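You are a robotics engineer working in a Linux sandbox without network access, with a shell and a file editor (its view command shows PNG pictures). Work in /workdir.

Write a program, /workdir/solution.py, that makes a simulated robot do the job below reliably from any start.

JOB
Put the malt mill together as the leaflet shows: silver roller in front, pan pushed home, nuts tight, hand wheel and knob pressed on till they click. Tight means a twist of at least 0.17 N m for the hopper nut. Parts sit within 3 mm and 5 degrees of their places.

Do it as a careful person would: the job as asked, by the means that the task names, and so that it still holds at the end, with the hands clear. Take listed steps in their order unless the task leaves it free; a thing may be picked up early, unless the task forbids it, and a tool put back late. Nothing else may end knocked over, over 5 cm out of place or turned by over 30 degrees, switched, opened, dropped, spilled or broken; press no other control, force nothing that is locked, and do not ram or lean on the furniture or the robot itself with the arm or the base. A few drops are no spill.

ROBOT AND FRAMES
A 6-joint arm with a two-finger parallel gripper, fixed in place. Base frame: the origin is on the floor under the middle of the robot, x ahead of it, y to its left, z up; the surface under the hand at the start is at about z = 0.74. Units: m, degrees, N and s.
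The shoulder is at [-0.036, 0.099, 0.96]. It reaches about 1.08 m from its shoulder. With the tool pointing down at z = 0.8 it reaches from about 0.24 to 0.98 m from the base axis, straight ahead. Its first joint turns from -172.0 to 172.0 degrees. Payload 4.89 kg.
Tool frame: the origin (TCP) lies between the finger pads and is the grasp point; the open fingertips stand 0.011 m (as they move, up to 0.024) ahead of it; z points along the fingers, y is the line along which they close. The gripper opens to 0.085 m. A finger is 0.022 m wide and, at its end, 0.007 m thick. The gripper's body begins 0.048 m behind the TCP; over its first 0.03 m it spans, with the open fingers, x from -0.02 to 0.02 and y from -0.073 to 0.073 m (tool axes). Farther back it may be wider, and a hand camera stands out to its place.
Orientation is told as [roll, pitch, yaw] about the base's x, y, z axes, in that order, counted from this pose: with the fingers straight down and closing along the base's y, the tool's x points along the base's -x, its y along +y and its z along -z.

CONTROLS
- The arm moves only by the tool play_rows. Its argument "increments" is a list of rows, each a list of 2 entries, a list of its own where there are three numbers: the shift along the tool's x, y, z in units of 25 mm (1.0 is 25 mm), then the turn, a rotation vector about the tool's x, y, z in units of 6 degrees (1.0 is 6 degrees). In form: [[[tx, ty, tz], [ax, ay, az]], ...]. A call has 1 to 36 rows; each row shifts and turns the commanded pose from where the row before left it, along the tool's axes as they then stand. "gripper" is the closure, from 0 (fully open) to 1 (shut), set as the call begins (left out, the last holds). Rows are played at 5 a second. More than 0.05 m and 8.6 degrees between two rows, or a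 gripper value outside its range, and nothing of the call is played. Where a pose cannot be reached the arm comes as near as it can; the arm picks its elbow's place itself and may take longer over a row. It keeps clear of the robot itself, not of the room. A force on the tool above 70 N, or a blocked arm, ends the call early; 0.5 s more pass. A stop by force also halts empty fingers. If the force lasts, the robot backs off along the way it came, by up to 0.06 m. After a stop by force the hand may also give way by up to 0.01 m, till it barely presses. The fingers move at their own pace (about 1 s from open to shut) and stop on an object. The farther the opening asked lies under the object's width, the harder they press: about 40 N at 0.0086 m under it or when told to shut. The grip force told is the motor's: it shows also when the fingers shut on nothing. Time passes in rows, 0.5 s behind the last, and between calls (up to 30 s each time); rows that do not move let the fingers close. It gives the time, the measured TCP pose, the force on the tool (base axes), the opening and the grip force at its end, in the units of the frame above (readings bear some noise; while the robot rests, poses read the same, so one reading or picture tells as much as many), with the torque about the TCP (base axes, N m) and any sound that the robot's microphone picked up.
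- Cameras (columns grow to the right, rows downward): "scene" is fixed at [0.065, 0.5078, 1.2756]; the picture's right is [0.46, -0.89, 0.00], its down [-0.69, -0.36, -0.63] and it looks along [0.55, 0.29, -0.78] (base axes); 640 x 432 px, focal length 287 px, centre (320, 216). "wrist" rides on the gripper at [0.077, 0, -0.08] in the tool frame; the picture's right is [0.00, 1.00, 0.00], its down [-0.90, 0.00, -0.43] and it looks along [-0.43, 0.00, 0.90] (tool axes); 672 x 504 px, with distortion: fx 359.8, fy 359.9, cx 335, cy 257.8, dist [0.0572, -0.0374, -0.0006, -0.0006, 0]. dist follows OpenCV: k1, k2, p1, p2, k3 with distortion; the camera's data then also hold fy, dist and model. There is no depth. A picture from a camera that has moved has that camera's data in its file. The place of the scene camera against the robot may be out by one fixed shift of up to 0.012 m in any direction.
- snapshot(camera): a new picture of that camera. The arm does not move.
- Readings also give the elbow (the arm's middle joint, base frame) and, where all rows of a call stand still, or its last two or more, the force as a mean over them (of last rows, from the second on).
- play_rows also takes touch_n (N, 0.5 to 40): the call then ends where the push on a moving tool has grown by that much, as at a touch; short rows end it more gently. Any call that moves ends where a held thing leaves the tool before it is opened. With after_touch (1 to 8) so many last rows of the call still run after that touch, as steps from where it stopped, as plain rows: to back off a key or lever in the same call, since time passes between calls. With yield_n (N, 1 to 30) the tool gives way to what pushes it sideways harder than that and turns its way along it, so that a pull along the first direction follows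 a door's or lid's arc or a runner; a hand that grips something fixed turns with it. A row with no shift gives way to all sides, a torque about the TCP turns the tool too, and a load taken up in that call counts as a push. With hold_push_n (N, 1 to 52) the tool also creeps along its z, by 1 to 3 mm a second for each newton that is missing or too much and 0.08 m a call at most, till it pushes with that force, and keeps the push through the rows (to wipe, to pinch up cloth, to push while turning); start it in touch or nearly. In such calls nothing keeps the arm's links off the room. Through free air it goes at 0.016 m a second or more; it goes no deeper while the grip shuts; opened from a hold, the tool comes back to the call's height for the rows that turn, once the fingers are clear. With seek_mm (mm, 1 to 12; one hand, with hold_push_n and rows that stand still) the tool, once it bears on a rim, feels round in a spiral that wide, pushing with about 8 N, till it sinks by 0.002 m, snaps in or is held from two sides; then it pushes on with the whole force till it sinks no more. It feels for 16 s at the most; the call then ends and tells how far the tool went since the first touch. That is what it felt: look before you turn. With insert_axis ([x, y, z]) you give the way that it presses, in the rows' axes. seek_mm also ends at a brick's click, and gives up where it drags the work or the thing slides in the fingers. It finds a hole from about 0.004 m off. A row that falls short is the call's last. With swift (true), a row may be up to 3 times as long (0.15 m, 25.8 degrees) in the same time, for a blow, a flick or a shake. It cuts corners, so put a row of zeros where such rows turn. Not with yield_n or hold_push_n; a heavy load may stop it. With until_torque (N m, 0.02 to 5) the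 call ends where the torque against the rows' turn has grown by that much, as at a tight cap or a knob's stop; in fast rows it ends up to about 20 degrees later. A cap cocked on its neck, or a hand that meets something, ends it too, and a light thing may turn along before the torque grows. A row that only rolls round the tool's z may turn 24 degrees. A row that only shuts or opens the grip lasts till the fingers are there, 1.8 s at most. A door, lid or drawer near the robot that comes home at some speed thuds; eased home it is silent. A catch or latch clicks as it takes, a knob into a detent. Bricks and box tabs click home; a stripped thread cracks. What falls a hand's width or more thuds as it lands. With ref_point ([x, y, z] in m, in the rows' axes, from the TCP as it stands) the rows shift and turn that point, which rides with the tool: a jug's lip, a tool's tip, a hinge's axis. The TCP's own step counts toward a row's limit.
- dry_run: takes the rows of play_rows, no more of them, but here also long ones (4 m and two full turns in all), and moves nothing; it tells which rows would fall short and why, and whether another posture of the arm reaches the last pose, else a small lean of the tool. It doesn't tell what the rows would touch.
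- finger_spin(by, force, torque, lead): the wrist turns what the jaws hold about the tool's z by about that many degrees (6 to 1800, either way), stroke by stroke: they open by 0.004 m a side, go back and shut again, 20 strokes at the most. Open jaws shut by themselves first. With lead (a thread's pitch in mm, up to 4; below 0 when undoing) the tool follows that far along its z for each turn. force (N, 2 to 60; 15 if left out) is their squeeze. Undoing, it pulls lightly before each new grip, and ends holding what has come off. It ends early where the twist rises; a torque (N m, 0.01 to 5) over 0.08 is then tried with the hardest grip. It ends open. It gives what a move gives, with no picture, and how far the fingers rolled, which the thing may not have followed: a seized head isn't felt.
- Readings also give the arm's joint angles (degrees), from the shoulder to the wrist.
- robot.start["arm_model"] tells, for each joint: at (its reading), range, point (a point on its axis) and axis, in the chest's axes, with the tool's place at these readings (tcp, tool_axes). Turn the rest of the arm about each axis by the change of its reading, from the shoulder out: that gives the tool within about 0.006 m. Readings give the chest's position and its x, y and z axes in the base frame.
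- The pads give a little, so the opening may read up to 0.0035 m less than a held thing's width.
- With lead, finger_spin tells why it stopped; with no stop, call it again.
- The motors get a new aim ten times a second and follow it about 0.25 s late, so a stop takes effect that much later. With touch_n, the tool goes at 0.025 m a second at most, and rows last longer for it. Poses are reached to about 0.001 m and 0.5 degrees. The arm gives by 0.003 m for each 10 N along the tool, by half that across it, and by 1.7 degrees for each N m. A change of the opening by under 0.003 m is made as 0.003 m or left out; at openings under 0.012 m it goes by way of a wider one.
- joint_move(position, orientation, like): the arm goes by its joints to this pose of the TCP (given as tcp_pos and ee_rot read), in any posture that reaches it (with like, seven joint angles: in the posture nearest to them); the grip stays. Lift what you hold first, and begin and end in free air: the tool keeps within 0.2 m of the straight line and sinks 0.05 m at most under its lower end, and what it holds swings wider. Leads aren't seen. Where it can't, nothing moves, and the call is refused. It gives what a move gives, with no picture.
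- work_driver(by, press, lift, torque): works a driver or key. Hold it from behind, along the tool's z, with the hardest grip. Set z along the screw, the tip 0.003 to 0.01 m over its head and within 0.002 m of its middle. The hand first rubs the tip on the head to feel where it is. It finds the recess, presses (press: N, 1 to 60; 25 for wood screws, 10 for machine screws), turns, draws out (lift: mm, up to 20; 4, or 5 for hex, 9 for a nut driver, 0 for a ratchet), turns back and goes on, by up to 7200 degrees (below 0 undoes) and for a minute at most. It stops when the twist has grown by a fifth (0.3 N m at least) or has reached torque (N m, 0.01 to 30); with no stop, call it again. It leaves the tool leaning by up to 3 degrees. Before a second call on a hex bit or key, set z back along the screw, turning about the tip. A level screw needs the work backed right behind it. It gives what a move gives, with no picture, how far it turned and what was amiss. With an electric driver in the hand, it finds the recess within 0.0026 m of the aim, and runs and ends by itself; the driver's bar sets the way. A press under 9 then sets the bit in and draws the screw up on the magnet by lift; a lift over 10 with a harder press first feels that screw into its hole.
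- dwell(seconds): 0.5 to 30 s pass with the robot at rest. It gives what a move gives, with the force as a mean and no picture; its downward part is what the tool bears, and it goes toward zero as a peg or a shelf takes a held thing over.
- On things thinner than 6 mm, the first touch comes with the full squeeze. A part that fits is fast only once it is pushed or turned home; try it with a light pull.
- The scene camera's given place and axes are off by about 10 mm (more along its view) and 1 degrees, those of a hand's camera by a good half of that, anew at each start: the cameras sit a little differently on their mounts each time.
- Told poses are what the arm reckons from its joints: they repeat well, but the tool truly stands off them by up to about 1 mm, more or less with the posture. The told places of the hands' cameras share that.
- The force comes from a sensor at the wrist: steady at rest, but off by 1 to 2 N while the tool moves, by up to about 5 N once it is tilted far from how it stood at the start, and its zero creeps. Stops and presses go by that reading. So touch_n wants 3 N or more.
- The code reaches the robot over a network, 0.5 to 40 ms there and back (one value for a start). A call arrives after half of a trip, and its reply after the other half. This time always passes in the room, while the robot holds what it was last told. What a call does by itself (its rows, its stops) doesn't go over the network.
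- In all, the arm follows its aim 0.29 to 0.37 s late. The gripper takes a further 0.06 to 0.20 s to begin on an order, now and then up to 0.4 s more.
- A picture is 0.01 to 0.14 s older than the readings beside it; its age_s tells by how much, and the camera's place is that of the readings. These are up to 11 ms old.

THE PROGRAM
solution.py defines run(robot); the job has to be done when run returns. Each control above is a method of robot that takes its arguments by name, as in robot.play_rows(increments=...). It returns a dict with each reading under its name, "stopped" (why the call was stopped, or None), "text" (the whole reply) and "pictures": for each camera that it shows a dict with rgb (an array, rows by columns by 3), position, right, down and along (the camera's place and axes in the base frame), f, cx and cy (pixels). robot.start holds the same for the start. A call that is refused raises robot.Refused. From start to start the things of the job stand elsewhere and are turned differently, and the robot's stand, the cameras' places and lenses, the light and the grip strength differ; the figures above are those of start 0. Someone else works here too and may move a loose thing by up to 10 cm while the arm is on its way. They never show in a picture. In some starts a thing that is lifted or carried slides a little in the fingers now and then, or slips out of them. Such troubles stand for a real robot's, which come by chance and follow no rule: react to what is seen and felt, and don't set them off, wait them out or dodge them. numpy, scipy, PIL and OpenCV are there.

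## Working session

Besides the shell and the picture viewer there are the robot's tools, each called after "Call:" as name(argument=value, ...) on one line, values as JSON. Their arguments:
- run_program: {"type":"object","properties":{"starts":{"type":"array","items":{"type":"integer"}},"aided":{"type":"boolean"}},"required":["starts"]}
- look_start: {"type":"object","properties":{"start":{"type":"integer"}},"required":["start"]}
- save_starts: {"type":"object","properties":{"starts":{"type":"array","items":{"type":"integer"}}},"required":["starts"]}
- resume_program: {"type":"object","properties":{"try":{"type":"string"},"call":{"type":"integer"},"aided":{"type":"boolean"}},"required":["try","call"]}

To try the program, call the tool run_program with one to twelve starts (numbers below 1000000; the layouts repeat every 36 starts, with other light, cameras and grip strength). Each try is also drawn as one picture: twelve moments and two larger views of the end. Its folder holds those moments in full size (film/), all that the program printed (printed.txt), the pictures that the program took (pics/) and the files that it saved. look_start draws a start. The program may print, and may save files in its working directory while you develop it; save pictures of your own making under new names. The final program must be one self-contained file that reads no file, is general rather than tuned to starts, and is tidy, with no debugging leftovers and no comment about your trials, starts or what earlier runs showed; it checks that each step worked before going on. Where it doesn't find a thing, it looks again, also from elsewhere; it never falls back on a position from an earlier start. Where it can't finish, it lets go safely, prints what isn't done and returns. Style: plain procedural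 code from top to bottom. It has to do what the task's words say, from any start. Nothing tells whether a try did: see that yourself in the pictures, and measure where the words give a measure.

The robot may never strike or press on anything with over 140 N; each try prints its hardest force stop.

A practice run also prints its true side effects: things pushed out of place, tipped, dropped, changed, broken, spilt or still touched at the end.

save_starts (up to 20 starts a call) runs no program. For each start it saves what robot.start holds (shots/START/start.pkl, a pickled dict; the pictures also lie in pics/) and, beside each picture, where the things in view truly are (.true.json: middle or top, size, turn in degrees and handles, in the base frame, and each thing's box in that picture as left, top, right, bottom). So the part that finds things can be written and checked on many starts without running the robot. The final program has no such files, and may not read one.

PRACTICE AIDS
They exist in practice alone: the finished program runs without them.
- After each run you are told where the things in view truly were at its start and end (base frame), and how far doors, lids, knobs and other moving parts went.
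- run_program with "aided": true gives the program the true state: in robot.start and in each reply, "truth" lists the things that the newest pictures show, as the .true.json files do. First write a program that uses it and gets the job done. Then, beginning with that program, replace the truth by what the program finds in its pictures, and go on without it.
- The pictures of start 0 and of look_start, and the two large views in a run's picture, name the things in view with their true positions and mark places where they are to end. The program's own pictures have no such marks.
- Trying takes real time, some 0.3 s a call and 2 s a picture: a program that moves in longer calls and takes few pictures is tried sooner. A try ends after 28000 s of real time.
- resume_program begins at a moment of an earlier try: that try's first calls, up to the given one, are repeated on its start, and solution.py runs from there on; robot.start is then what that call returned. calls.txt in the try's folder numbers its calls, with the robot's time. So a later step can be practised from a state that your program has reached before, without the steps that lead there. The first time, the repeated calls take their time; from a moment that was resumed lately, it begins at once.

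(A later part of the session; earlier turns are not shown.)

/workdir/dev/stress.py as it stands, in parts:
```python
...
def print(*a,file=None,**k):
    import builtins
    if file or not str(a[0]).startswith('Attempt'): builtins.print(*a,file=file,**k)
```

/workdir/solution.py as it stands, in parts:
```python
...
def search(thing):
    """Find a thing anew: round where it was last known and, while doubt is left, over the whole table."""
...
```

```bash
cd /workdir && sed -n 900,1330p solution.py
```

```text
# ---------------------------------------------------------------- the things and their grasps

ALL_LEANS = range(-180, 180, 15)
ALONG_X, ALONG_Y, ALONG_Z = turn(EZ, 90), np.eye(4), turn(EX, 90)
HALF_TURNS = [np.eye(4), turn(EZ, 180)]
ANY_TURN = [turn(EZ, angle) for angle in range(0, 360, 15)]
ANY_ROLL = [shift(z=16 * MM) @ turn(EX, angle) @ shift(z=-16 * MM) for angle in range(0, 360, 5)]


def at(x=0.0, y=0.0, z=0.0):
    """A shift in millimetres."""
    return shift(x * MM, y * MM, z * MM)


def pinches(points, across, width, depths, leans=ALL_LEANS, cost=0.0):
    """Grasps at points of a part that close along the y axis of the turn `across`.

    The fingers lean about the closing axis, and their tips pass the point by one of the depths.
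    """
    poses = [(rank, at(*point) @ across @ turn(EY, lean) @ FINGERS_DOWN @ flip @ at(z=depth - fingertip(width)))
             for point in np.atleast_2d(points) for lean in leans for flip in HALF_TURNS
             for rank, depth in enumerate(depths)]
    return [SimpleNamespace(pose=pose, square=pose, width=width, cost=cost + 0.3 * rank) for rank, pose in poses]


def all_round(point, width, depths, leans=ALL_LEANS, cost=0.0):
    """Grasps from any side across an upright cylinder."""
    return [grasp for angle in range(0, 180, 30)
            for grasp in pinches(point, turn(EZ, angle), width, depths, leans, cost)]


def upright(poses):
    return [pose for pose in poses if pose[2, 2] > 0.999]


def new_thing(name, part, alike=(np.eye(4),), seat=None, fitting=(), shifting=()):
    """alike: turns that leave it the same; fitting and shifting: grasps to mount and to move it."""
    seats = [] if seat is None else [seat @ same for same in alike]
    for grasps, spare in (fitting, 18), (shifting, 8):
        for grasp in grasps:
            grasp.opening = min(grasp.width + spare, FULL_OPENING)
    return SimpleNamespace(name=name, model=part, alike=np.array(alike), seats=seats, rests=[np.eye(4)],
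                           fitting=list(fitting), shifting=list(shifting), pose=None, on_mill=None)


def new_pan():
    shifting = (pinches((0, -65, 28), ALONG_X, 10.8, (10,)) + pinches((0, 0, 26), ALONG_X, 54.6, (12, 4))
                + pinches([(0, -30, 21), (0, 30, 21)], ALONG_X, 54.6, (6,), cost=0.5)
                + pinches((0, 48.8, 33), ALONG_Y, 2.4, (6,), cost=1.0)
                + pinches([(x, y, 20.8) for x in (-20, 20) for y in (-25, 0, 25)], ALONG_Z, 41.7, (6,), cost=1.0))
    return new_thing('pan', pan_model(), seat=at(0, -2, 12), shifting=shifting,
                     fitting=pinches((0, -65, 28), ALONG_X, 10.8, (12,), (-15, -32)))


def new_roller(name, colour, seat):
    leans = range(-45, 46, 15)
    shifting = (pinches((0, 0, 16), ALONG_Y, 32, (7, 3), leans)
                + pinches([(-18, 0, 16), (18, 0, 16)], ALONG_Y, 32, (7, 2), leans, 0.6))
    roller = new_thing(name, roller_model(colour), ANY_ROLL, seat,
                       pinches((0, 0, 16), ALONG_Y, 32, (8,), (-15, 0, 15)), shifting)
    roller.rests = [at(), at(z=6)]
    return roller


def new_keeper(side):
    shifting = (pinches((0, 0, 25), ALONG_X, 22, (9, 3)) + pinches((0, 0, 25.5), ALONG_Y, 68, (7, 3), cost=0.5)
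                + pinches([(0, 24, 25.5), (0, 16.5, 8)], ALONG_X, 22, (4,), cost=0.7)
                + pinches((0, 0, 8), ALONG_Y, 42.4, (5,), cost=0.7)
                + pinches((0, 17, 15), ALONG_Z, 29, (5,), cost=1.0)
                + pinches((0, 31, 25.5), ALONG_Z, 8, (5,), cost=1.0))
    return new_thing('keeper', keeper_model(), HALF_TURNS, at(side * STUD_X, 0, CHEEK_TOP - 21.5),
                     pinches((0, 0, 26), ALONG_X, 22, (3,), (0,)), shifting)


def new_hopper():
    shifting = (pinches((0, 0, 60), ALONG_X, 54, (12, 4)) + pinches((0, 25, 60), ALONG_X, 54, (10,), cost=0.2)
                + pinches((0, 48.6, 64), ALONG_Y, 2.8, (5,), cost=0.5)
                + pinches((60, 0, 2), ALONG_Y, 48, (6,), cost=1.0))
    return new_thing('hopper', hopper_model(), HALF_TURNS, at(z=CHEEK_TOP + 8),
                     pinches((0, 0, 62), ALONG_X, 54, (14,), (0,)), shifting)


def new_nut(side):
    shifting = pinches((0, 0, 16), ALONG_Y, 25, (7, 3)) + pinches((0, 0, 12), ALONG_Z, 24, (6, 2), (0,), 1.0)
    nut = new_thing('nut', nut_model(), ANY_TURN, None, pinches((0, 0, 16), ALONG_Y, 25, (7,), (0,))[:1], shifting)
    nut.seats = [at(side * STUD_X, 0, CHEEK_TOP + 12) @ turn(EZ, 90 + 90 * side)]
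    return nut


def new_guard():
    shifting = (pinches((0, 0, 17), ALONG_Y, 11.2, (8, 3)) + pinches((0, 0, 17), ALONG_X, 14.4, (8, 3))
                + pinches([(0, 36, 2), (0, 10, 2)], ALONG_X, 45, (5,), cost=1.0)
                + pinches([(0, 42, 1.7), (16, 36, 1.7), (-16, 36, 1.7)], ALONG_Z, 3.5, (5,), cost=1.0))
    return new_thing('guard', guard_model(), HALF_TURNS, at(z=163.3),
                     pinches((0, 0, 15), ALONG_Y, 11.2, (8,), (0,)), shifting)


def new_lid():
    rim = [(0, 41, 4.5)] + [(x, y, 4.5) for x in (-18, 18) for y in (0, 38)]
    shifting = (all_round((0, 0, 22), 18, (7, 3)) + pinches([(0, 36, 7.5), (0, 0, 7.5)], ALONG_X, 56, (5,), cost=1.0)
                + pinches(rim, ALONG_Z, 9, (5,), cost=1.0))
    return new_thing('lid', lid_model(), HALF_TURNS, at(z=189), all_round((0, 0, 19), 18, (7,), (0,)), shifting)


def new_knob():
    shifting = pinches((0, 0, 15), ALONG_Y, 28, (8, 3)) + pinches((0, 0, 13), ALONG_Z, 26, (7, 2), (0,), 1.0)
    return new_thing('knob', knob_model(), ANY_TURN, at(-85, SLOT_Y, SHAFT_Z) @ turn(EY, -90),
                     pinches((0, 0, 18), ALONG_Y, 28, (8,), (45,)), shifting)


def new_wheel():
    rim = [apply(turn(EZ, angle), (31, 0, 4.5)) for angle in range(45, 316, 45)]
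    shifting = (all_round((0, 0, 23), 22, (10, 5)) + pinches(rim, ALONG_Z, 9, (5,), cost=1.0)
                + all_round((0, 0, 4.5), 80, (5,), cost=1.5))
    return new_thing('hand wheel', wheel_model(), seat=at(85, -SLOT_Y, SHAFT_Z) @ turn(EY, 90), shifting=shifting,
                     fitting=pinches((0, 0, 24), ALONG_Y, 22, (7,), (-45,)))


def mill_parts():
    """The parts in the leaflet's order, each with its seat in the frame."""
    return [new_pan(), new_roller('black roller', 'black', at(0, SLOT_Y, SHAFT_Z - 16) @ turn(EZ, 180)),
            new_roller('silver roller', 'pale', at(0, -SLOT_Y, SHAFT_Z - 16)), new_keeper(-1), new_keeper(1),
            new_hopper(), new_nut(-1), new_nut(1), new_guard(), new_lid(), new_knob(), new_wheel()]


def mill_frame():
    cheeks = pinches([(-54, 0, 100), (54, 0, 100)], ALONG_X, 50, (18,), (0,))
    frame = new_thing('frame', frame_model(), fitting=cheeks)
    frame.on_mill = np.eye(4)
    return frame


def named(name):
    return next(thing for thing in now.things if thing.name == name)


def place_frame(pose):
    """Note where the frame is, with all that is mounted on it."""
    for thing in now.things:
        if thing.on_mill is not None:
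            thing.pose = pose @ thing.on_mill


# ---------------------------------------------------------------- finding things

CELL = 4 * MM
LAYERS = np.array([0, 5, 12, 21, 30, 42, 58, 74, 95, 113]) * MM


def ramp(values, low, high):
    return np.clip((values - low) / (high - low), 0, 1)


def tints(view):
    """Logarithms of red over green, of blue over green and of green."""
    red, green, blue = np.log(cv2.blur(view.smooth, (3, 3)) + 4).transpose(2, 0, 1)
    return red - green, blue - green, green


def largest_patch(mask):
    labels, count = ndimage.label(ndimage.binary_opening(mask, iterations=2))
    return labels == 1 + np.argmax(np.bincount(labels.ravel())[1:]) if count else labels > 0


def green_spot(view):
    """Where the largest green patch of a picture stands on the table, or None."""
    redness, blueness, _ = tints(view)
    rows, columns = np.nonzero(largest_patch((redness < -0.3) & (blueness < 0.03)))
    if len(rows) < 300:
        return None
    spot = on_table(view, np.c_[columns.mean(), rows.mean()], 0.06)[0]
    return spot if outward(spot)[1] < 1.1 else None


def table_tint(view, spot):
    """The median tint of the table round a spot."""
    points = np.vstack([ring(radius, shift(*spot[:2], TABLE_HEIGHT))[0] for radius in (0.12, 0.15, 0.18, 0.21)])
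    pixels = project(view, points)
    return np.median(sample(np.dstack(tints(view)[:2]), pixels[in_picture(view, pixels), None])[:, 0], axis=0)


def on_table(view, pixels, z=0.0):
    """Where the lines of sight through pixels come down to a height over the table."""
    rays = np.c_[(pixels - view.centre) / view.focal, np.ones(len(pixels))] @ view.pose[:3, :3].T
    return view.pose[:3, 3] + rays * (now.table + z - view.pose[2, 3]) / np.minimum(rays[:, 2:], -0.01)


def colour_maps(view, masked):
    """How much each pixel looks like each of the colours, and last whether it counts at all."""
    redness, blueness, light = tints(view)
    u, v = redness - now.tint[0], blueness - now.tint[1]
    shown = ~silhouette(view, view.hand + masked, 3)
    if now.outline is not None:
        coarse = np.mgrid[1.5:shown.shape[1]:4, 1.5:shown.shape[0]:4].T
        inside = inside_by(now.outline, on_table(view, coarse.reshape(-1, 2))).reshape(coarse.shape[:2])
        shown &= cv2.resize(inside, shown.shape[::-1]) > 0
    like_table = 1 - ramp(np.hypot(u, v), 0.07, 0.12)
    light = light - np.median(light[like_table > 0.5] if like_table.max() > 0.5 else light)
    green = ramp(-u, 0.12, 0.25) * ramp(-v, 0.08, 0.18)
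    red = ramp(u, 0.3, 0.42) * ramp(u + v, 0.0, 0.15)
    yellow = ramp(-v, 0.28, 0.42) * ramp(u, 0.0, 0.1) * (1 - red)
    grey = (1 - green) * (1 - red) * (1 - yellow)
    pale = grey * np.maximum(1 - like_table, ramp(light, 0.2, 0.4)) * ramp(light, -1.1, -0.6)
    black = grey * np.maximum((1 - like_table) * ramp(-light, 0.15, 0.5), ramp(-light, 0.8, 1.1))
    table = like_table * (1 - black) * (1 - pale)
    slope = np.linalg.norm(cv2.morphologyEx(view.smooth, cv2.MORPH_GRADIENT, np.ones((3, 3))), axis=2)
    edge = cv2.blur(cv2.dilate(ramp(slope - 6 * view.noise, 8, 45), np.ones((3, 3))), (3, 3))
    maps = np.dstack([table, green, yellow, red, pale, black, edge, 1 - table, np.ones_like(u)])
    doubtful = pale * black * silhouette(view, mill())
    return (maps * (shown * (1 - doubtful))[..., None]).astype(np.float32)


def make_chart(views, centre, reach, layers=LAYERS, masked=()):
    """The views' mean colours in layers of cells over the table, and where any view shows it bare."""
    steps = np.arange(-reach, reach, CELL)
    cells = np.dstack(np.meshgrid(centre[0] + steps, centre[1] + steps, now.table, indexing='ij'))
    total = np.zeros((len(layers), *cells.shape[:2], len(COLOURS) + 1), np.float32)
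    bare = np.zeros(cells.shape[:2], np.float32)
    for view in views:
        colours = colour_maps(view, list(masked))
        for k, z in enumerate(layers):
            pixels = project(view, cells.reshape(-1, 3) + z * EZ).reshape(*bare.shape, 2).astype(np.float32)
            layer = cv2.remap(colours, pixels, None, cv2.INTER_NEAREST)
            total[k] += layer
            bare = bare if k else np.maximum(bare, layer[..., 0])
    for layer in total:
        layer[..., :-1] /= np.maximum(layer[..., -1:], 1)
    return SimpleNamespace(cells=cells, bare=bare, colours=total[..., :-1], witnesses=total[..., -1])


def note_table(views, centre):
    """Note the table's outline, and the room that it and the robot's stand leave the arm."""
    now.outline = None
    chart = make_chart(views, centre, 0.9, [0.0])
    points = chart.cells[largest_patch(chart.bare > 0.6)][:, :2]
    if len(points) < 500:
        raise Failed('the table is not in view')
    now.outline = ConvexHull(points).equations
    now.room = ConvexHull(np.vstack([points, ring(0.3, shift(*SHOULDER))[0][:, :2]])).equations


def footprint_rim(part, pose):
    """Points on the table just outside what a part covers."""
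    reach = int(np.linalg.norm(part.size) / CELL) + 4
    covered = np.zeros((2 * reach + 1, 2 * reach + 1), np.uint8)
    for body in part.solids:
        corners = (16 * (apply(pose, body.corners)[:, 1::-1] / CELL + reach)).astype(np.int32)
        cv2.fillConvexPoly(covered, cv2.convexHull(corners), 1, shift=4)
    rim = ndimage.distance_transform_edt(covered == 0)
    return (np.argwhere((rim > 0.5) & (rim < 2.5)) - reach) @ np.eye(2, 3) * CELL


def template(thing, rest):
    """Points (x, y, layer, colour, weight) on a thing's faces, on its upper edges and round its foot."""
    part = thing.model
    upper = part.edge[~hidden(part.solids, part.edge, apply(inverse(rest), EZ))]
    groups = [(apply(rest, part.face), part.colour, part.weight), (apply(rest, upper), COLOURS.index('edge'), 1),
              (footprint_rim(part, rest), 0, 1)]
    for points, colour, weight in groups:
        rows = np.column_stack(np.broadcast_arrays(*points.T[:2], np.abs(points[:, 2:] - LAYERS).argmin(axis=1),
                                                   colour, weight))
        rows = rows[(points[:, 2] < LAYERS[-1] + CELL) & ((points[:, 1] < 0.04) | (thing.name != 'leaflet'))]
        yield rows[np.unique(np.linspace(0, len(rows) - 1, 90).astype(int))]


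def likely_poses(thing, chart):
    """Scores and poses at which a thing's colours and edges fit the chart with bare table round it."""
    size, colours = len(chart.bare), chart.colours.copy()
    colours[0, :, :, 0] = chart.bare
    if now.rest.pose is not None and 'roller' in thing.name:
        beside = depth_outside(now.rest.model.bound, apply(inverse(now.rest.pose), chart.cells.reshape(-1, 3)))
        colours[0, beside.reshape(size, size) < 2 * CELL, 0] = 1
    spots = ndimage.binary_dilation(colours[LAYERS < thing.model.size[2] + CELL, :, :, -1].max(axis=0) > 0.5)
    spots[spots] = inside_by(now.outline, chart.cells[spots]) > 0.2 * min(thing.model.size)
    spots &= ndimage.binary_dilation(chart.bare > 0.5, iterations=24)
    flat, places, found = np.flatnonzero(spots)[:, None], chart.cells[spots], []

    def mean_under(rows, yaw):
        cells = np.round(rows[:, :2] @ turn(EZ, -yaw)[:2, :2] / CELL) @ (size, 1) + rows[:, 2] * size ** 2
        index = flat * len(COLOURS) + (cells * len(COLOURS) + rows[:, 3]).astype(int)
        return colours.take(index, mode='clip') @ (rows[:, 4] / rows[:, 4].sum()).astype(np.float32)

    for rest in thing.rests if spots.any() else ():
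        faces, edges, rim = template(thing, rest)
        for yaw in np.arange(0, 360 / len(upright(thing.alike)), min(15, 1.2 / max(thing.model.size))):
            scores = mean_under(faces, yaw) ** 0.6 * (0.2 + 0.8 * mean_under(edges, yaw)) * mean_under(rim, yaw)
            for _ in range(5):
                best = scores.argmax()
                found.append((scores[best], shift(*places[best]) @ turn(EZ, yaw) @ rest))
                scores[np.linalg.norm(places - places[best], axis=1) < 0.03] = 0
    if thing.name == 'silver roller' and now.rest.pose is not None:  # its colour hardly shows on the rest
        found += [(0.5, now.rest.pose @ way @ at(-10.7, side * 42.5, 6)) for way in HALF_TURNS for side in SIDES]
    return sorted(found, key=lambda item: -item[0])


def overlaps(thing, pose):
    """Whether a thing at a pose would stand where another is known to be."""
    points = apply(pose, thing.model.face)
    return any((depth_outside(other.model.bound, apply(inverse(other.pose), points)) < -MM).mean() > 0.1
               for other in now.things if other is not thing and other is not now.held and other.pose is not None
               and not ('roller' in thing.name + other.name and 'rest' in (thing.name, other.name)))


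def turned_apart(thing, poses, pose):
    """The angles between some poses of a thing and another, up to the thing's symmetry."""
    traces = np.einsum('nij,kij->nk', np.array(poses)[:, :3, :3], (pose @ thing.alike)[:, :3, :3])
    return np.degrees(np.arccos(np.clip((traces.max(axis=1) - 1) / 2, -1, 1)))


def displacement(thing, a, b):
    """How far a thing at one pose sticks out of the space that it takes at another."""
    corners = apply(inverse(b) @ a, np.vstack([body.corners for body in thing.model.solids]))
    return np.min([distance_outside(body, corners) for body in thing.model.solids], axis=0).max()


def scattered(thing, pose, spread, count):
    """Poses scattered round one by a spread of shifts and of turns about the thing's middle."""
    steps = now.chance.normal(size=(count, 6)) * np.r_[spread[:3], np.radians(spread[3:])]
    middle = shift(*apply(pose, thing.model.middle))
    return middle @ np.array([twist(step) for step in steps]) @ inverse(middle) @ pose


def fit_widely(views, thing, pose, spread):
    """Fit from a pose and, while the edges match poorly, from others round it and round the best so far."""
    best = fit(views, thing.model, pose, spread, others=in_the_way(thing))
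    for count in range(16):
        if best[1] < 0.85:
            start = scattered(thing, best[0] if count % 2 else pose, 0.6 * np.array(spread), 1)[0] if count else pose
            found = fit(views, thing.model, start, spread, FAR_AND_WIDE, in_the_way(thing))
            best = found if found[1] > best[1] + 0.05 else best
    return best


def best_views(views, thing, pose, count):
    """The views that show most of a thing at a pose."""
    def shown(view):
        share = seen(view, thing.model, pose, thing.model.edge[::5], in_the_way(thing)).mean()
        return share / np.linalg.norm(view.pose[:3, 3] - pose[:3, 3]) ** 0.4
    return sorted(views, key=shown)[-count:]


def is_other_roller(views, thing, pose):
    """Whether the wrong roller lies at a pose on the table: only the black one's drum is darker than its shaft."""
    if 'roller' not in thing.name or apply(pose, thing.model.middle)[2] > now.table + 0.04:
        return False
    points, shades = thing.model.face, []
    drum = np.abs(points[:, 0]) < 27.5 * MM
    for view in views:
        shown = seen(view, thing.model, pose, points, in_the_way(thing))
        greys = sample(view.smooth, project(view, apply(pose, points))[:, None]).mean(axis=(1, 2))
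        if min(np.sum(shown & drum), np.sum(shown & ~drum)) > 15:
            shades.append(np.median(greys[shown & drum]) / np.percentile(greys[shown & ~drum], 60))
    return bool(shades) and (min(shades) > 0.75 if thing.name == 'black roller' else max(shades) < 0.65)


def identify(thing, views, chart):
    """The upright pose at which a thing's colours and edges match the views best, or None."""
    tried, best = [], (0.0, None)
    for score, pose in likely_poses(thing, chart):
        if len(tried) == 20 or score < 0.1 or best[0] > score + 0.85:
            break
        apart = [np.linalg.norm(apply(pose - old, thing.model.middle)) for old in tried]
        alike = [way < 0.015 and turned_apart(thing, [old], pose)[0] < 25 for way, old in zip(apart, tried)]
        if any(alike) or sum(way < 0.05 for way in apart) > 4 or overlaps(thing, pose):
            continue
        tried.append(pose)
        clearest = best_views(views, thing, pose, 3)
        pose, share = fit(clearest, thing.model, pose, ROUGHLY, (10, 8, 6, 4, 3, 2), in_the_way(thing))
        if share > 0.4 and score + 1.5 * share > best[0] and not overlaps(thing, pose):
            best = best if is_other_roller(clearest, thing, pose) else (score + 1.5 * share, pose)
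    if best[1] is None:
        return None
    views = best_views(views, thing, best[1], 4)
    pose = fit(views, thing.model, turned_right(views, thing, best[1]), ROUGHLY, (4, 3), in_the_way(thing))[0]
    return fit(views, thing.model, levelled(thing, pose), ON_TABLE, (3, 2), in_the_way(thing))[0]


def most_upright(thing, pose):
    return max(pose @ thing.alike, key=lambda same: round(same[2, 2], 6))


def levelled(thing, pose):
    """The nearest pose in which a thing stands upright on the table or on the rollers' rest."""
    pose = most_upright(thing, pose)
    height = min((now.table + rest[2, 3] for rest in thing.rests), key=lambda z: abs(z - pose[2, 3]))
    return shift(*pose[:2, 3], height) @ turn(EZ, heading(pose[:3, 0]))


def odd_share(views, thing, pose):
    """How well the views show those edges of a thing that tell one of its ends from the other."""
    hits = [[0.4] * 8]
    for view in views:
        points, tangents = visible_edges(view, thing.model, pose, in_the_way(thing))
        odd = np.min([depth_outside(body, points * (-1, -1, 1)) for body in thing.model.solids], axis=0) > MM
        if thing.name == 'knob':
            odd = (np.hypot(*points.T[:2]) < 6 * MM) & (unit(apply(inverse(pose), view.pose[:3, 3]))[2] < -0.4)
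        if odd.any():
            hits.append(on_edge(view, *measure_edges(view, pose, points[odd], tangents[odd], 2)[2:]))
    return np.concatenate(hits).mean()


def turned_right(views, thing, pose):
    """The pose turned so that the thing's wall, handle, collar or bore is where the views show it."""
    if thing.name == 'knob':
        turns = [np.eye(4), at(z=26) @ turn(EX, 180)]
    elif thing.name == 'hand wheel':
        turns = [turn(EZ, angle) for angle in range(0, 360, 4)]
    else:
        turns = HALF_TURNS if thing.name in ('frame', 'pan', 'black roller', 'silver roller') else [np.eye(4)]
    return max(pose @ np.array(turns), key=lambda turned: odd_share(views, thing, turned))


def find_frame(views, spot):
    """Where the frame stands near a spot, as far as an uncalibrated camera tells; or None."""
    frame = now.frame
    clearest = best_views(views, frame, shift(*spot), 1)
    likely = likely_poses(frame, make_chart(views, spot, 0.26))[:8]
    fits = [fit(clearest, frame.model, pose, UNCALIBRATED, (14, 10, 8, 6, 4, 3)) for _, pose in likely]
    pose, share = max(fits, key=lambda found: found[1], default=(None, 0))
    return shift(*pose[:2, 3], now.table) @ turn(EZ, heading(pose[:3, 0])) if share > 0.4 else None


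# ---------------------------------------------------------------- things that lie any way up

GRID = 48
HEIGHTS = np.arange(0.01, 0.24, 0.012)


def lookalikes(thing):
    """Model and pose of those solids of the other things that share a colour with a thing."""
```

```bash
cd /workdir && sed -n 1330,1730p solution.py
```

```text
    """Model and pose of those solids of the other things that share a colour with a thing."""
    colours = ['mixed'] + [body.colour for body in thing.model.solids]
    return [(SimpleNamespace(solids=[body for body in other.solids if body.colour in colours]), pose)
            for other, pose in in_the_way(thing)]


def stray_spots(thing, views, centre, reach):
    """The middles of the patches in a thing's main colour that no other thing accounts for."""
    chart = make_chart(views, centre, reach, HEIGHTS, lookalikes(thing))
    cells, width = chart.cells, np.median(thing.model.size)
    match = chart.colours[..., COLOURS.index(thing.model.solids[0].colour)] ** 2 * np.minimum(chart.witnesses / 2, 1)
    match = ndimage.gaussian_filter(match, 0.3 * width / np.array([0.012, CELL, CELL]), mode='nearest')
    beside_mill = np.linalg.norm(cells - now.frame.pose[:3, 3], axis=2) > 0.12
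    match[(HEIGHTS > width / 2 + 0.02)[:, None, None] & beside_mill] = 0
    spots, least = [], max(0.3 * match.max(), 0.04)
    while len(spots) < 6 and match.max() > least:
        index, row, column = np.unravel_index(match.argmax(), match.shape)
        spots.append(cells[row, column] + HEIGHTS[index] * EZ)
        for layer, z in zip(match, HEIGHTS):
            layer[np.linalg.norm(cells + z * EZ - spots[-1], axis=2) < 0.03 + max(thing.model.size) / 2] = 0
    return spots


def patch_round(view, thing, spot):
    """A coarse window of a view round a spot: where it shows a thing's colours, and where it counts."""
    colours = colour_maps(view, lookalikes(thing))
    half = (np.linalg.norm(thing.model.size) / 2 + 0.015) * view.focal[0] / np.linalg.norm(view.pose[:3, 3] - spot)
    corner, cell = project(view, spot[None])[0] - half, 2 * half / GRID
    pixels = (corner + (np.mgrid[:GRID, :GRID].T + 0.5) * cell).astype(np.float32)
    window = cv2.remap(cv2.GaussianBlur(colours, (0, 0), 0.3 * cell), pixels, None, cv2.INTER_NEAREST)
    return SimpleNamespace(view=view, corner=corner, cell=cell, counts=0.3 + 0.7 * window[..., -1].ravel(),
                           shows=window[..., np.unique(thing.model.colour)].sum(axis=2).ravel())


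def cover(patches, thing, poses):
    """How well a thing at each of the poses covers the patches' colours and nothing else."""
    placed = thing.model.skin @ poses[:, :3, :3].transpose(0, 2, 1) + poses[:, None, :3, 3]
    both, either = 0.0, 1e-6
    for patch in patches:
        cells = ((project(patch.view, placed.reshape(-1, 3)) - patch.corner) / patch.cell).astype(int)
        covered = np.zeros((len(poses), GRID * GRID), np.float32)
        np.put_along_axis(covered, (cells.clip(0, GRID - 1) @ (1, GRID)).reshape(len(poses), -1), 1, axis=1)
        both += covered @ patch.shows
        either += covered @ (patch.counts - patch.shows) + patch.shows.sum()
    return both / either


def above_table(thing, poses):
    poses[:, 2, 3] = np.maximum(poses[:, 2, 3], now.table - (poses[:, 2, :3] @ thing.model.corners.T).min(axis=1))
    return poses


def best_cover(patches, thing, pose, scales):
    """Improve a pose's cover by trying others round it, nearer and nearer."""
    for scale in scales:
        spread = scale * np.repeat([0.08 * max(thing.model.size), 12], 3)
        poses = above_table(thing, np.vstack([[pose], scattered(thing, pose, spread, 40)]))
        pose = poses[cover(patches, thing, poses).argmax()]
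    return pose


def covering_poses(patches, thing, spot):
    """Poses, turned in all ways, at which a thing covers its colours round a spot."""
    for _ in range(2):
        poses = above_table(thing, scattered(thing, shift(*spot - thing.model.middle), (0, 0, 0, 180, 180, 180), 1200))
        scores = cover(patches, thing, poses)
        spot = apply(best_cover(patches, thing, poses[scores.argmax()], (1.5, 1, 1, 0.5)), thing.model.middle)
    found = []
    while scores.max() > 0 and len(found) < 16:
        found.append(best_cover(patches, thing, poses[scores.argmax()], (0.8, 0.6, 0.4, 0.3, 0.2, 0.1)))
        scores[turned_apart(thing, poses, poses[scores.argmax()]) < 30] = 0
    return found


def can_rest(thing, pose):
    """Whether a thing at a pose bears on something, and sinks neither into the table nor into the mill."""
    spheres, others = part_spheres(thing.model, pose), [other for other in now.things if other is not thing]
    fixed = [other for other in others if other.on_mill is not None or other.name == 'leaflet']
    height = spheres[:, 2].min() - now.table
    return min(height, distance_to(fixed, spheres)) > -4 * MM and min(height, distance_to(others, spheres)) < 5 * MM


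def pose_in(views, thing, spot, guesses=()):
    """The pose that suits the views best, among some guesses and all turns round a spot, and its merit."""
    patches = [patch_round(view, thing, spot) for view in views]

    def merit(found):
        pose, share = found
        if not can_rest(thing, pose) or is_other_roller(views, thing, pose):
            return 0.0
        shown = sum(len(visible_edges(view, thing.model, pose, in_the_way(thing))[0]) for view in views)
        return share * min(shown / 50, 1) + 0.5 * cover(patches, thing, pose[None])[0]

    fits = [fit(views, thing.model, pose, ANYHOW, (10, 7, 5, 3, 2), in_the_way(thing))
            for pose in list(guesses) + covering_poses(patches, thing, spot)]
    if not fits:
        return None, 0.0
    best = max(fits, key=merit)
    best = max(best, fit_widely(views, thing, turned_right(views, thing, best[0]), ANYHOW), key=merit)
    best = fit(views, thing.model, turned_right(views, thing, best[0]), ANYHOW, (3, 2), in_the_way(thing))
    pose = best[0]
    level = levelled(thing, pose)
    if displacement(thing, pose, level) < 3 * MM and turned_apart(thing, [level], pose)[0] < 20:
        pose = fit(views, thing.model, level, ON_TABLE, (3, 2), in_the_way(thing))[0]
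    return pose, merit(best)


# ---------------------------------------------------------------- looking round

SEARCH_ORDER = ('leaflet', 'pan', 'hand wheel', 'guard', 'lid', 'rest', 'hopper', 'black roller', 'silver roller',
                'keeper', 'knob', 'nut')
OVERVIEW = [(0, 0.5, 0.39), (-20, 0.5, 0.39), (-36, 0.52, 0.39), (-24, 0.72, 0.34), (0, 0.72, 0.34),
            (20, 0.72, 0.34), (36, 0.72, 0.34), (40, 0.52, 0.39), (20, 0.5, 0.39)]
PLAUSIBLE, CONVINCING = 0.6, 0.95
THREE_SIDES = [[(-50, 55), (-30, 45), (-30, 65), (-70, 55)], [(0, 75), (0, 55), (0, 35), (-30, 35)],
               [(50, 55), (30, 45), (30, 65), (-110, 55)]]
ROUND_THE_FRAME = [(0.35, 0, 60), (0.24, -50, 45), (0.22, -115, 64), (0.25, 0, 30), (0.24, 50, 45), (0.22, 115, 64)]


def look_from(tool):
    """A list with the picture from a tool pose; empty where the arm has no way there."""
    if clearance(tool, FULL_OPENING) < 0.01:
        return []
    try:
        travel(tool)
    except Failed:
        return []
    if now.opening < FULL_OPENING - 5:
        set_fingers(FULL_OPENING)
    return [look()]


def look_at(point, distance, side, dip):
    return look_from(camera_aim(point, distance, outward(point)[0] + side, dip))


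def overview(spot, aside=0):
    """Pictures of the whole table from above; they tell the arm how much room it has as it goes."""
    views = []
    for side, radius, height in OVERVIEW:
        views += look_from(polar(outward(spot)[0] + side + aside, radius, now.table + height) @ FINGERS_DOWN)
        if now.tint is None and views:
            now.tint = table_tint(views[0], spot)
        note_table(now.views + views, spot)
    return views


def leave_start():
    """Lift the hand, bringing the arm into the range of joint angles that is used here."""
    high = raised(now.aim, TABLE_HEIGHT + 0.36)
    if high is None or not move(high):
        raise Failed('the arm cannot leave its start')


def spot_frame():
    """Roughly where the frame is: from the fixed camera, or else by a sweep of the hand's."""
    spot = green_spot(make_view(now.robot.start['pictures']['scene']))
    for side in 0, -35, 35, -70, 70:
        if spot is None:
            views = look_from(polar(outward(now.robot.start['tcp_pos'])[0] + side, 0.5, 1.13) @ FINGERS_DOWN)
            spot = green_spot(views[0]) if views else None
    if spot is None:
        raise Failed('the frame is nowhere to be seen')
    return spot


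def identify_loose(views, names=SEARCH_ORDER):
    """Find all the things of these names that are not yet on the mill."""
    loose = [thing for name in names for thing in now.things if thing.name == name and thing.on_mill is None]
    for thing in loose:
        thing.pose = None
    chart = make_chart(views, now.frame.pose[:3, 3], 0.76, masked=mill())
    for thing in loose:
        thing.pose = identify(thing, views, chart)


def survey():
    """Find the frame, calibrate the camera on it and find everything else."""
    leave_start()
    frame, spot = now.frame, spot_frame()
    for aside in 0, 10:
        now.views += overview(spot, aside)
        frame.pose = find_frame(now.views, spot)
        if frame.pose is not None:
            break
    else:
        raise Failed('the frame was not found')
    calibrate(now.views, (14, 12, 10, 8, 6, 4, 3))
    frame.pose = turned_right(now.views, frame, frame.pose)
    identify_loose(now.views, ['leaflet'])
    for place in ROUND_THE_FRAME:
        now.views += look_at(apply(frame.pose, frame.model.middle), *place)
        calibrate(now.views, (10, 7, 5, 3))
    frame.pose = turned_right(now.views, frame, frame.pose)
    calibrate(now.views, (3, 2, 2))
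    note_table(now.views, spot)
    identify_loose(now.views)
    if any(thing.pose is None for thing in now.things):
        identify_loose(now.views + overview(spot, -10))


def views_round(spot, distance):
    """Pictures of a spot from three sides, as far as the arm gets to them."""
    views = []
    for choices in THREE_SIDES:
        views += next(filter(None, (look_at(spot, distance, side, dip) for side, dip in choices)), [])
    return views


def examine(thing, guess):
    """How a thing lies at about a guessed pose, from close views, and the merit of that pose."""
    spot, distance = apply(guess, thing.model.middle), 0.19 + max(thing.model.size) / 2
    views = views_round(spot, distance)
    if len(views) < 2:
        views += views_round(spot, distance + 0.1)
    return pose_in(views, thing, spot, [guess]) if views else (None, 0.0)


def hints_in(views, thing, centre, reach):
    """The few likeliest poses of a thing round a centre: standing, on its seat or lying anyhow."""
    guesses = [identify(thing, views, make_chart(views, centre, reach, masked=mill()))]
    guesses += [now.frame.pose @ seat for seat in thing.seats[:1]]
    places = [(apply(pose, thing.model.middle), [pose]) for pose in guesses if pose is not None]
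    places += [(spot, []) for spot in stray_spots(thing, views, centre, reach)]
    found = [pose_in(best_views(views, thing, shift(*spot), 3), thing, spot, poses) for spot, poses in places]
    hints = []
    for pose, merit in sorted(found, key=lambda result: -result[1]):
        if merit > 0.5 and all(np.linalg.norm(apply(pose - other, thing.model.middle)) > 0.02 for other in hints):
            hints.append(pose)
    return hints[:3]


def search(thing):
    """Find a thing anew: round where it was last known and, while doubt is left, over the whole table."""
    last, thing.pose, best = thing.pose, None, (None, PLAUSIBLE)
    for aside in [5, -8] if last is None else [None, 5, -8]:
        if aside is None:
            centre, reach = np.r_[last[:2, 3], now.table + 0.03], 0.28
            views = views_round(centre, 0.38)
        else:
            centre, reach = now.frame.pose[:3, 3], 0.76
            views, leaflet = overview(centre, aside), named('leaflet')
            if leaflet.pose is not None:
                leaflet.pose = fit_widely(views, leaflet, leaflet.pose, ON_TABLE)[0]
            identify_loose(views, [name for name in SEARCH_ORDER[1:] if name != thing.name])
        for hint in hints_in(views, thing, centre, reach) if views else ():
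            if best[1] < CONVINCING:
                best = max(best, examine(thing, hint), key=lambda found: found[1])
        if best[1] >= CONVINCING or (best[0] is not None and aside is not None):
            thing.pose = best[0]
            return
    raise Failed('the %s was not found' % thing.name)


def check_mill(view, guide):
    """Refine the mill's place on the frame or on a mounted part; tells whether the view shows it there."""
    pose, share = fit([view], guide.model, guide.pose, ON_TABLE, others=in_the_way(guide))
    if share > 0.5:
        place_frame(pose @ inverse(guide.on_mill))
    return share > 0.5


def find_mill():
    """Make sure of where the mill stands: from its front or, if it is not there, from all round."""
    frame = now.frame
    place_frame(levelled(frame, frame.pose))
    views = look_at(apply(frame.pose, frame.model.middle), 0.28, 0, 50)
    if views and check_mill(views[0], frame):
        return
    last, views = frame.pose, views + views_round(frame.pose[:3, 3], 0.38)
    mounted = [thing for thing in now.things if thing.on_mill is not None]
    whole = new_thing('frame', model([moved(body, thing.on_mill) for thing in mounted for body in thing.model.solids]))
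    for thing in mounted:
        thing.pose = None
    pose = identify(whole, views, make_chart(views, last[:3, 3], 0.28))
    place_frame(last if pose is None else pose)
    if pose is None:
        raise Failed('the frame was not found again')


# ---------------------------------------------------------------- choosing grasps and places

STAND_OFF = 0.07


def ajar(grasp):
    return min(grasp.width + 8, FULL_OPENING)


def strain(tool):
    """How awkward a tool pose is for the arm: more where it failed before, and infinite out of reach."""
    lean = angle_between(tool[:3, 2], -EZ)
    joints = joints_for(tool) if lean < 66 else None
    if joints is None or joints_for(tool @ shift(z=-STAND_OFF)) is None:
        return np.inf
    mishaps = sum(np.all(np.less(gap(tool, other), (0.025, 25))) for other in now.mishaps)
    near_limits = max(-96 - joints[0], 0) / 4 + max(30 - joints[2], 0) / 15 + max(abs(joints[4] - 90) - 50, 0) / 15
    return (lean / 45) ** 2 + 0.4 * (joints[5] / 150) ** 2 + near_limits + 0.7 * mishaps


def hand_room(thing, pose, grasp, opening):
    """The clearance of the hand on its way to a grasp of a thing at a pose."""
    room = 0.04
    for back in 0.0, 0.02, 0.045, STAND_OFF:
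        hand = hand_model(round(opening)).spheres
        own = distance_to([SimpleNamespace(model=thing.model, pose=shift(z=back) @ inverse(grasp.pose))], hand)
        room = min(room, clearance(pose @ grasp.pose @ shift(z=-back), opening, but=[thing]),
                   0.04 if own > 0.8 * MM else -1.0)
        if room < 0:
            break
    return room


def easiest_pose(thing, poses, grasp, opening):
    """The cost of a grasp at whichever of the thing's poses suits it best, and that pose."""
    costs = [strain(pose @ grasp.pose) for pose in poses]
    best = np.inf, None
    for index in np.argsort(costs):
        if costs[index] >= best[0]:
            break
        room = hand_room(thing, poses[index], grasp, opening)
        cost = costs[index] + max(0.008 - room, 0) / 0.008
        if room > MM and cost < best[0]:
            best = cost, poses[index]
    return best


def best_grasp(thing, grasps, source, targets):
    """The easiest grasp that takes a thing from a pose to one of the targets, or None."""
    best = None
    for grasp in grasps:
        taking, origin = easiest_pose(thing, source @ thing.alike, grasp, grasp.opening)
        if origin is None or (best is not None and taking + grasp.cost >= best.cost):
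            continue
        leaving, goal = easiest_pose(thing, targets, grasp, ajar(grasp))
        if goal is not None and (best is None or taking + leaving + grasp.cost < best.cost):
            best = SimpleNamespace(thing=thing, grasp=grasp, origin=origin, goal=goal,
                                   cost=taking + leaving + grasp.cost)
    return best


# ---------------------------------------------------------------- placing the frame

def frame_places():
    """Poses for the frame with its open front towards the robot, the nearest and handiest first."""
    frame, places = now.frame, []
    for x in np.arange(-0.14, 0.141, 0.02):
        for y in np.arange(-0.14, 0.141, 0.02):
            spot = frame.pose[:3, 3] + (x, y, 0)
            direction, radius = outward(spot)
            for skew in 0, -15, 15, -30, 30:
                cost = np.hypot(x, y) / 0.05 + (skew / 25) ** 2 + max(radius - 0.7, 0) / 0.025
                pose = shift(*spot) @ turn(EZ, direction + skew - 90)
                if 0.55 < radius < 0.81 and inside_by(now.outline, apply(pose, frame.model.corners)).min() > 0.03:
                    places.append((cost, pose))
    return [pose for _, pose in sorted(places, key=lambda place: place[0])]


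def suits_frame(pose, margin):
    """Whether the frame has room at a pose, and the hand can work round it there."""
    frame = now.frame
    others = [thing for thing in now.things if thing is not frame]
    if any(distance_to(others, part_spheres(frame.model, at(z=z) @ pose)) < margin for z in (0, 15, 30)):
        return False
    for part in now.parts:
        ignored = [frame] + ([part] if part.name == 'pan' else now.parts)
        tools = ((pose @ seat @ grasp.pose, grasp) for seat in part.seats for grasp in part.fitting)
        if not any(strain(tool) < 3 and clearance(tool, ajar(grasp), ignored) > 0.006 for tool, grasp in tools):
            return False
    return True


def plan_frame(frame):
    """A move that turns the frame's front towards the robot, or None."""
    places = frame_places()
    for margin, farthest in (0.03, 0.78), (0.015, 0.78), (0.008, 0.81):
        for pose in places:
            if outward(pose[:3, 3])[1] < farthest and suits_frame(pose, margin):
                plan = best_grasp(frame, frame.fitting, frame.pose, [pose])
                if plan is not None:
                    return plan
    return None


def face_frame(frame):
    """Stand the frame so that its front looks towards the robot, moving parts that crowd it if need be."""
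    direction, radius = outward(frame.pose[:3, 3])
    if abs(wrap(heading(frame.pose[:3, 1]) - direction)) < 30 and radius < 0.76 and suits_frame(frame.pose, 0.0):
        return
    found = [part for part in now.parts if part.pose is not None]
    for part in sorted(found, key=lambda part: gap(part.pose, frame.pose)[0]):
        plan = plan_frame(frame)
        if plan is not None:
            take(plan)
            set_down(plan.goal)
            find_mill()
            return
        move_aside(part)
    raise Failed('there is no room to turn the frame')
```

```bash
cd /workdir && sed -n 1995,2241p solution.py
```

```text
    seats = [now.frame.pose @ seat for seat in part.seats]
    for _ in range(6):
        plan = best_grasp(part, part.fitting, part.pose, seats)
        if plan is not None:
            take(plan)
            return inverse(now.frame.pose) @ plan.goal
        move_aside(part, seats)
    raise Failed('the %s cannot be taken for fitting' % part.name)


# ---------------------------------------------------------------- fitting the parts

HOVER = {'black roller': 42, 'silver roller': 42, 'keeper': 30, 'hopper': 22, 'guard': 40, 'lid': 14}
THREAD, STROKE = 6.0, 25
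# Twists in N m: the aim, and what will do where the fingers slide round the nut before that.
TIGHT, TIGHT_ENOUGH = 0.3, 0.22


def guide_for(part):
    """What a part is lined up with."""
    return named('hopper' if part.name in ('guard', 'lid') else 'frame')


def line_up(seat, offset):
    """Bring the held part to an offset (mm) from its seat, looking at it and at the mill."""
    travel(now.frame.pose @ at(*offset) @ seat @ inverse(now.in_hand))
    for _ in range(3):
        view = look()
        if not check_mill(view, guide_for(now.held)):
            raise Failed('the mill is not where it was')
        check_hold(view)
        goal = now.frame.pose @ at(*offset) @ seat @ inverse(now.in_hand)
        correction = gap(goal, now.tool)[0]
        settle(goal)
        if correction < 5 * MM:
            break


def way_to_seat(seat):
    """What the held part lacks of its seat, in mm along the frame's axes."""
    held = inverse(now.frame.pose) @ now.tool @ now.in_hand
    return (apply(seat, now.held.model.middle) - apply(held, now.held.model.middle)) / MM


def feed(way, step=1.0, force=8):
    """Shift the tool by millimetres along the frame's axes until it presses on something."""
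    through = feel(now.frame.pose[:3, :3] @ np.array(way) * MM, step * MM, force)
    if now.held is not None and fingers_empty():
        raise Failed('the %s slipped out of the fingers' % now.held.name)
    return through


def seek(direction):
    """Let a part that bears on a rim feel round for its way in, along a direction of the frame."""
    axis = now.aim[:3, :3].T @ now.frame.pose[:3, :3] @ direction
    play([], rest=2, seek_mm=3, hold_push_n=10, insert_axis=axis.tolist())
    now.aim = now.tool


def clicked():
    """Whether the last thing heard was the click of a push fit."""
    return now.heard.endswith('snap')


def back_out(way):
    """Draw the held part back by millimetres along the frame's axes; one that is stuck is let go."""
    if not feed(way, 2, 16):
        name = now.held.name
        release()
        raise Failed('the %s is stuck on the mill' % name)


def insert(seat, direction, hover, short=0.0, force=12):
    """Bring the held part along a direction of the frame to its seat, or to so many mm short of it."""
    now.heard = ''
    for _ in range(3):
        line_up(seat, -hover * direction)
        for seeking in False, True:
            if seeking:
                seek(direction)
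            feed(direction * (way_to_seat(seat) @ direction - short + 3), force=force)
            if clicked() or way_to_seat(seat) @ direction < short + (2.2 if seeking else 1.5):
                return
        back_out(direction * (way_to_seat(seat) @ direction - hover))
    raise Failed('the %s does not go on to its seat' % now.held.name)


def slide_in_pan(seat):
    """Lower the pan between the cheeks, just short of the back wall, and push it home."""
    for _ in range(3):
        line_up(seat, (0, -12, 112))
        if feed((0, 0, -80), 4, 12):
            feed((0, 0, -38))
        if way_to_seat(seat)[2] > -6:
            feed((0, 17, 0), force=9)
            if way_to_seat(seat)[1] < 3:
                return
        back_out((0, way_to_seat(seat)[1] - 12, 0))
        back_out((0, 0, way_to_seat(seat)[2] + 112))
    raise Failed('the pan does not go home')


def press_on(seat):
    """Press the knob or the hand wheel on to its shaft till it clicks."""
    inward = -seat[:3, 2]
    insert(seat, inward, 22, force=10)
    for force in 13, 17:
        if not clicked():
            feed(7 * inward, 0.7, force)
    if not clicked():
        back_out(-22 * inward)
        raise Failed('the %s does not click' % now.held.name)


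def twist_felt(poses):
    """The twist about the tool's axis at the end of a move."""
    play(poses)
    return -now.torque @ now.tool[:3, 2]


def wrench(start):
    """One slow stroke with a firm grip, ending once the nut is tight; gives the twist that it came to."""
    zero, twists, most = np.mean([twist_felt([start]) for _ in range(4)]), [0.0, 0.0], 0.0
    set_fingers(0)
    for angle in range(3, 2 * STROKE, 3):
        twists.append(twist_felt([start @ turn(EZ, angle)]) - zero)
        most = max(most, np.mean(twists[-3:]))
        if most >= TIGHT:
            break
    return most


def screw_down(seat):
    """Set a nut on its stud, run it down in strokes that clear the hopper, and tighten it."""
    insert(seat, -EZ, 20, THREAD, force=5)
    loose, light, snug, twists = closure(ajar(now.grasp)), closure(now.grasp.width - 4), False, []
    set_fingers(ajar(now.grasp))
    settle(now.frame.pose @ at(z=THREAD - 1) @ seat @ inverse(now.grasp.pose @ now.in_hand) @ now.grasp.pose)
    start, end = now.aim @ turn(EZ, -STROKE), now.aim @ turn(EZ, STROKE)
    for _ in range(75):
        play([now.aim] + line(now.aim, start, angle=12.5), gripper=loose)
        if not snug:
            snug = not play([start] + line(start, end, angle=12.5), gripper=light, until_torque=0.15)
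            continue
        twists.append(wrench(start))
        snug = twists[-1] > 0.06
        if twists[-1] >= TIGHT or sum(felt > TIGHT_ENOUGH for felt in twists) == 3:
            set_fingers(ajar(now.grasp))
            move(start @ turn(EZ, STROKE))
            return
    release()
    raise Failed('the nut does not come tight')


def is_seated(part):
    """Whether pictures show a part on its seat; where the first leaves doubt, it looks from other sides."""
    views = [look()]
    check_mill(views[0], guide_for(part))
    pose, share = fit(views, part.model, part.pose, ON_SEAT, (4, 3, 2), in_the_way(part))
    if share > 0.7 and displacement(part, pose, part.pose) < 2 * MM:
        return True
    views += views_round(apply(part.pose, part.model.middle), 0.25)
    pose, share = fit(views, part.model, part.pose, ON_SEAT, (4, 3, 2), in_the_way(part))
    other, other_share = fit_widely(views, part, pose, ANYHOW)
    pose, share = (other, other_share) if other_share > share + 0.05 else (pose, share)
    return share > 0.35 and displacement(part, pose, part.pose) < 3 * MM


def mount_part(part):
    seat = fetch(part)
    if part.name == 'pan':
        slide_in_pan(seat)
    elif part.name == 'nut':
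        screw_down(seat)
    elif part.name in HOVER:
        insert(seat, -EZ, HOVER[part.name])
    else:
        press_on(seat)
    release()
    part.on_mill, part.pose = seat, now.frame.pose @ seat
    if not is_seated(part):
        part.on_mill = None
        raise Failed('the %s is not on its seat' % part.name)


# ---------------------------------------------------------------- the job

ATTEMPTS = 12


def persist(step, thing):
    """Do a step; after a mishap, free the hand, find the mill and the thing again and try anew."""
    now.mishaps, now.tried = [], []
    for attempt in range(ATTEMPTS):
        try:
            if attempt:
                clear_hand()
                find_mill()
            if thing.pose is None or (attempt and thing is not now.frame):
                search(thing)
            return step(thing)
        except Failed as trouble:
            now.mishaps, now.tried = now.mishaps + now.tried, []
            print('Attempt %d with the %s: %s.' % (attempt + 1, thing.name, trouble))
    raise Failed('no attempt with the %s worked' % thing.name)


def check_lid():
    """The lid lies loose; if it has not stayed on while the last parts were fitted, put it on again."""
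    lid = named('lid')
    look_at(apply(lid.pose, lid.model.middle), 0.22, 0, 65)
    if not is_seated(lid):
        lid.on_mill = None
        search(lid)
        persist(mount_part, lid)


def withdraw():
    """Leave the hand empty, open and well above the table."""
    try:
        if now.held is not None or now.tool[2, 3] < now.table + 0.1:
            clear_hand()
        ahead = now.tool if now.frame.pose is None else now.frame.pose
        travel(polar(outward(ahead[:3, 3])[0], 0.48, now.table + 0.36) @ FINGERS_DOWN)
        set_fingers(FULL_OPENING)
    except (Failed, now.robot.Refused) as trouble:
        print('The hand stays where it is: %s.' % trouble)


def run(robot):
    now.robot, now.heard, now.held, now.views, now.chance = robot, '', None, [], np.random.default_rng(0)
    now.table, now.tint, now.outline, now.room, now.mount, now.zoom = TABLE_HEIGHT, None, None, None, np.eye(4), 1.0
    now.frame, now.parts, now.rest = mill_frame(), mill_parts(), new_thing('rest', rest_model(), HALF_TURNS)
    now.things = [now.frame] + now.parts + [now.rest, new_thing('leaflet', leaflet_model())]
    read(robot.start)
    now.aim = now.tool
    try:
        survey()
        persist(face_frame, now.frame)
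        for part in now.parts:
            persist(mount_part, part)
        check_lid()
        print('The mill is assembled.')
    except (Failed, robot.Refused) as trouble:
        print('Stopped: %s.' % trouble)
        print('Not fitted: %s.' % ', '.join(part.name for part in now.parts if part.on_mill is None))
    withdraw()
```

```bash
cd /workdir && cp solution.py dev/final_058.py && md5sum solution.py && python3 - <<'E'
import numpy as np, os, re
used={int(m.group(1)) for d in os.listdir('runs') for m in [re.search(r'start(\d+)',d)] if m}|{int(d) for d in os.listdir('shots') if d.isdigit()}
r=np.random.default_rng()
res=r.permutation(36)
s=[int(36*r.integers(300,27000)+k) for k in res]
assert not used&set(s)
for i in range(3): print(s[12*i:12*i+12])
open('dev/final_starts.txt','w').write(str(s))
E
df -h /workdir | tail -1
```

```text
9753ee8acca4aeada3340e93606936e6  solution.py
[706677, 291208, 89628, 387458, 850885, 120954, 52052, 725050, 620862, 437530, 197141, 519390]
[614230, 574785, 570071, 743599, 25660, 525627, 876407, 563020, 406439, 502121, 258713, 258841]
[965628, 947643, 796543, 723908, 616251, 496309, 77971, 277826, 681338, 831684, 905660, 64965]
/dev/vda        252G   14G   69G  17% /
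```

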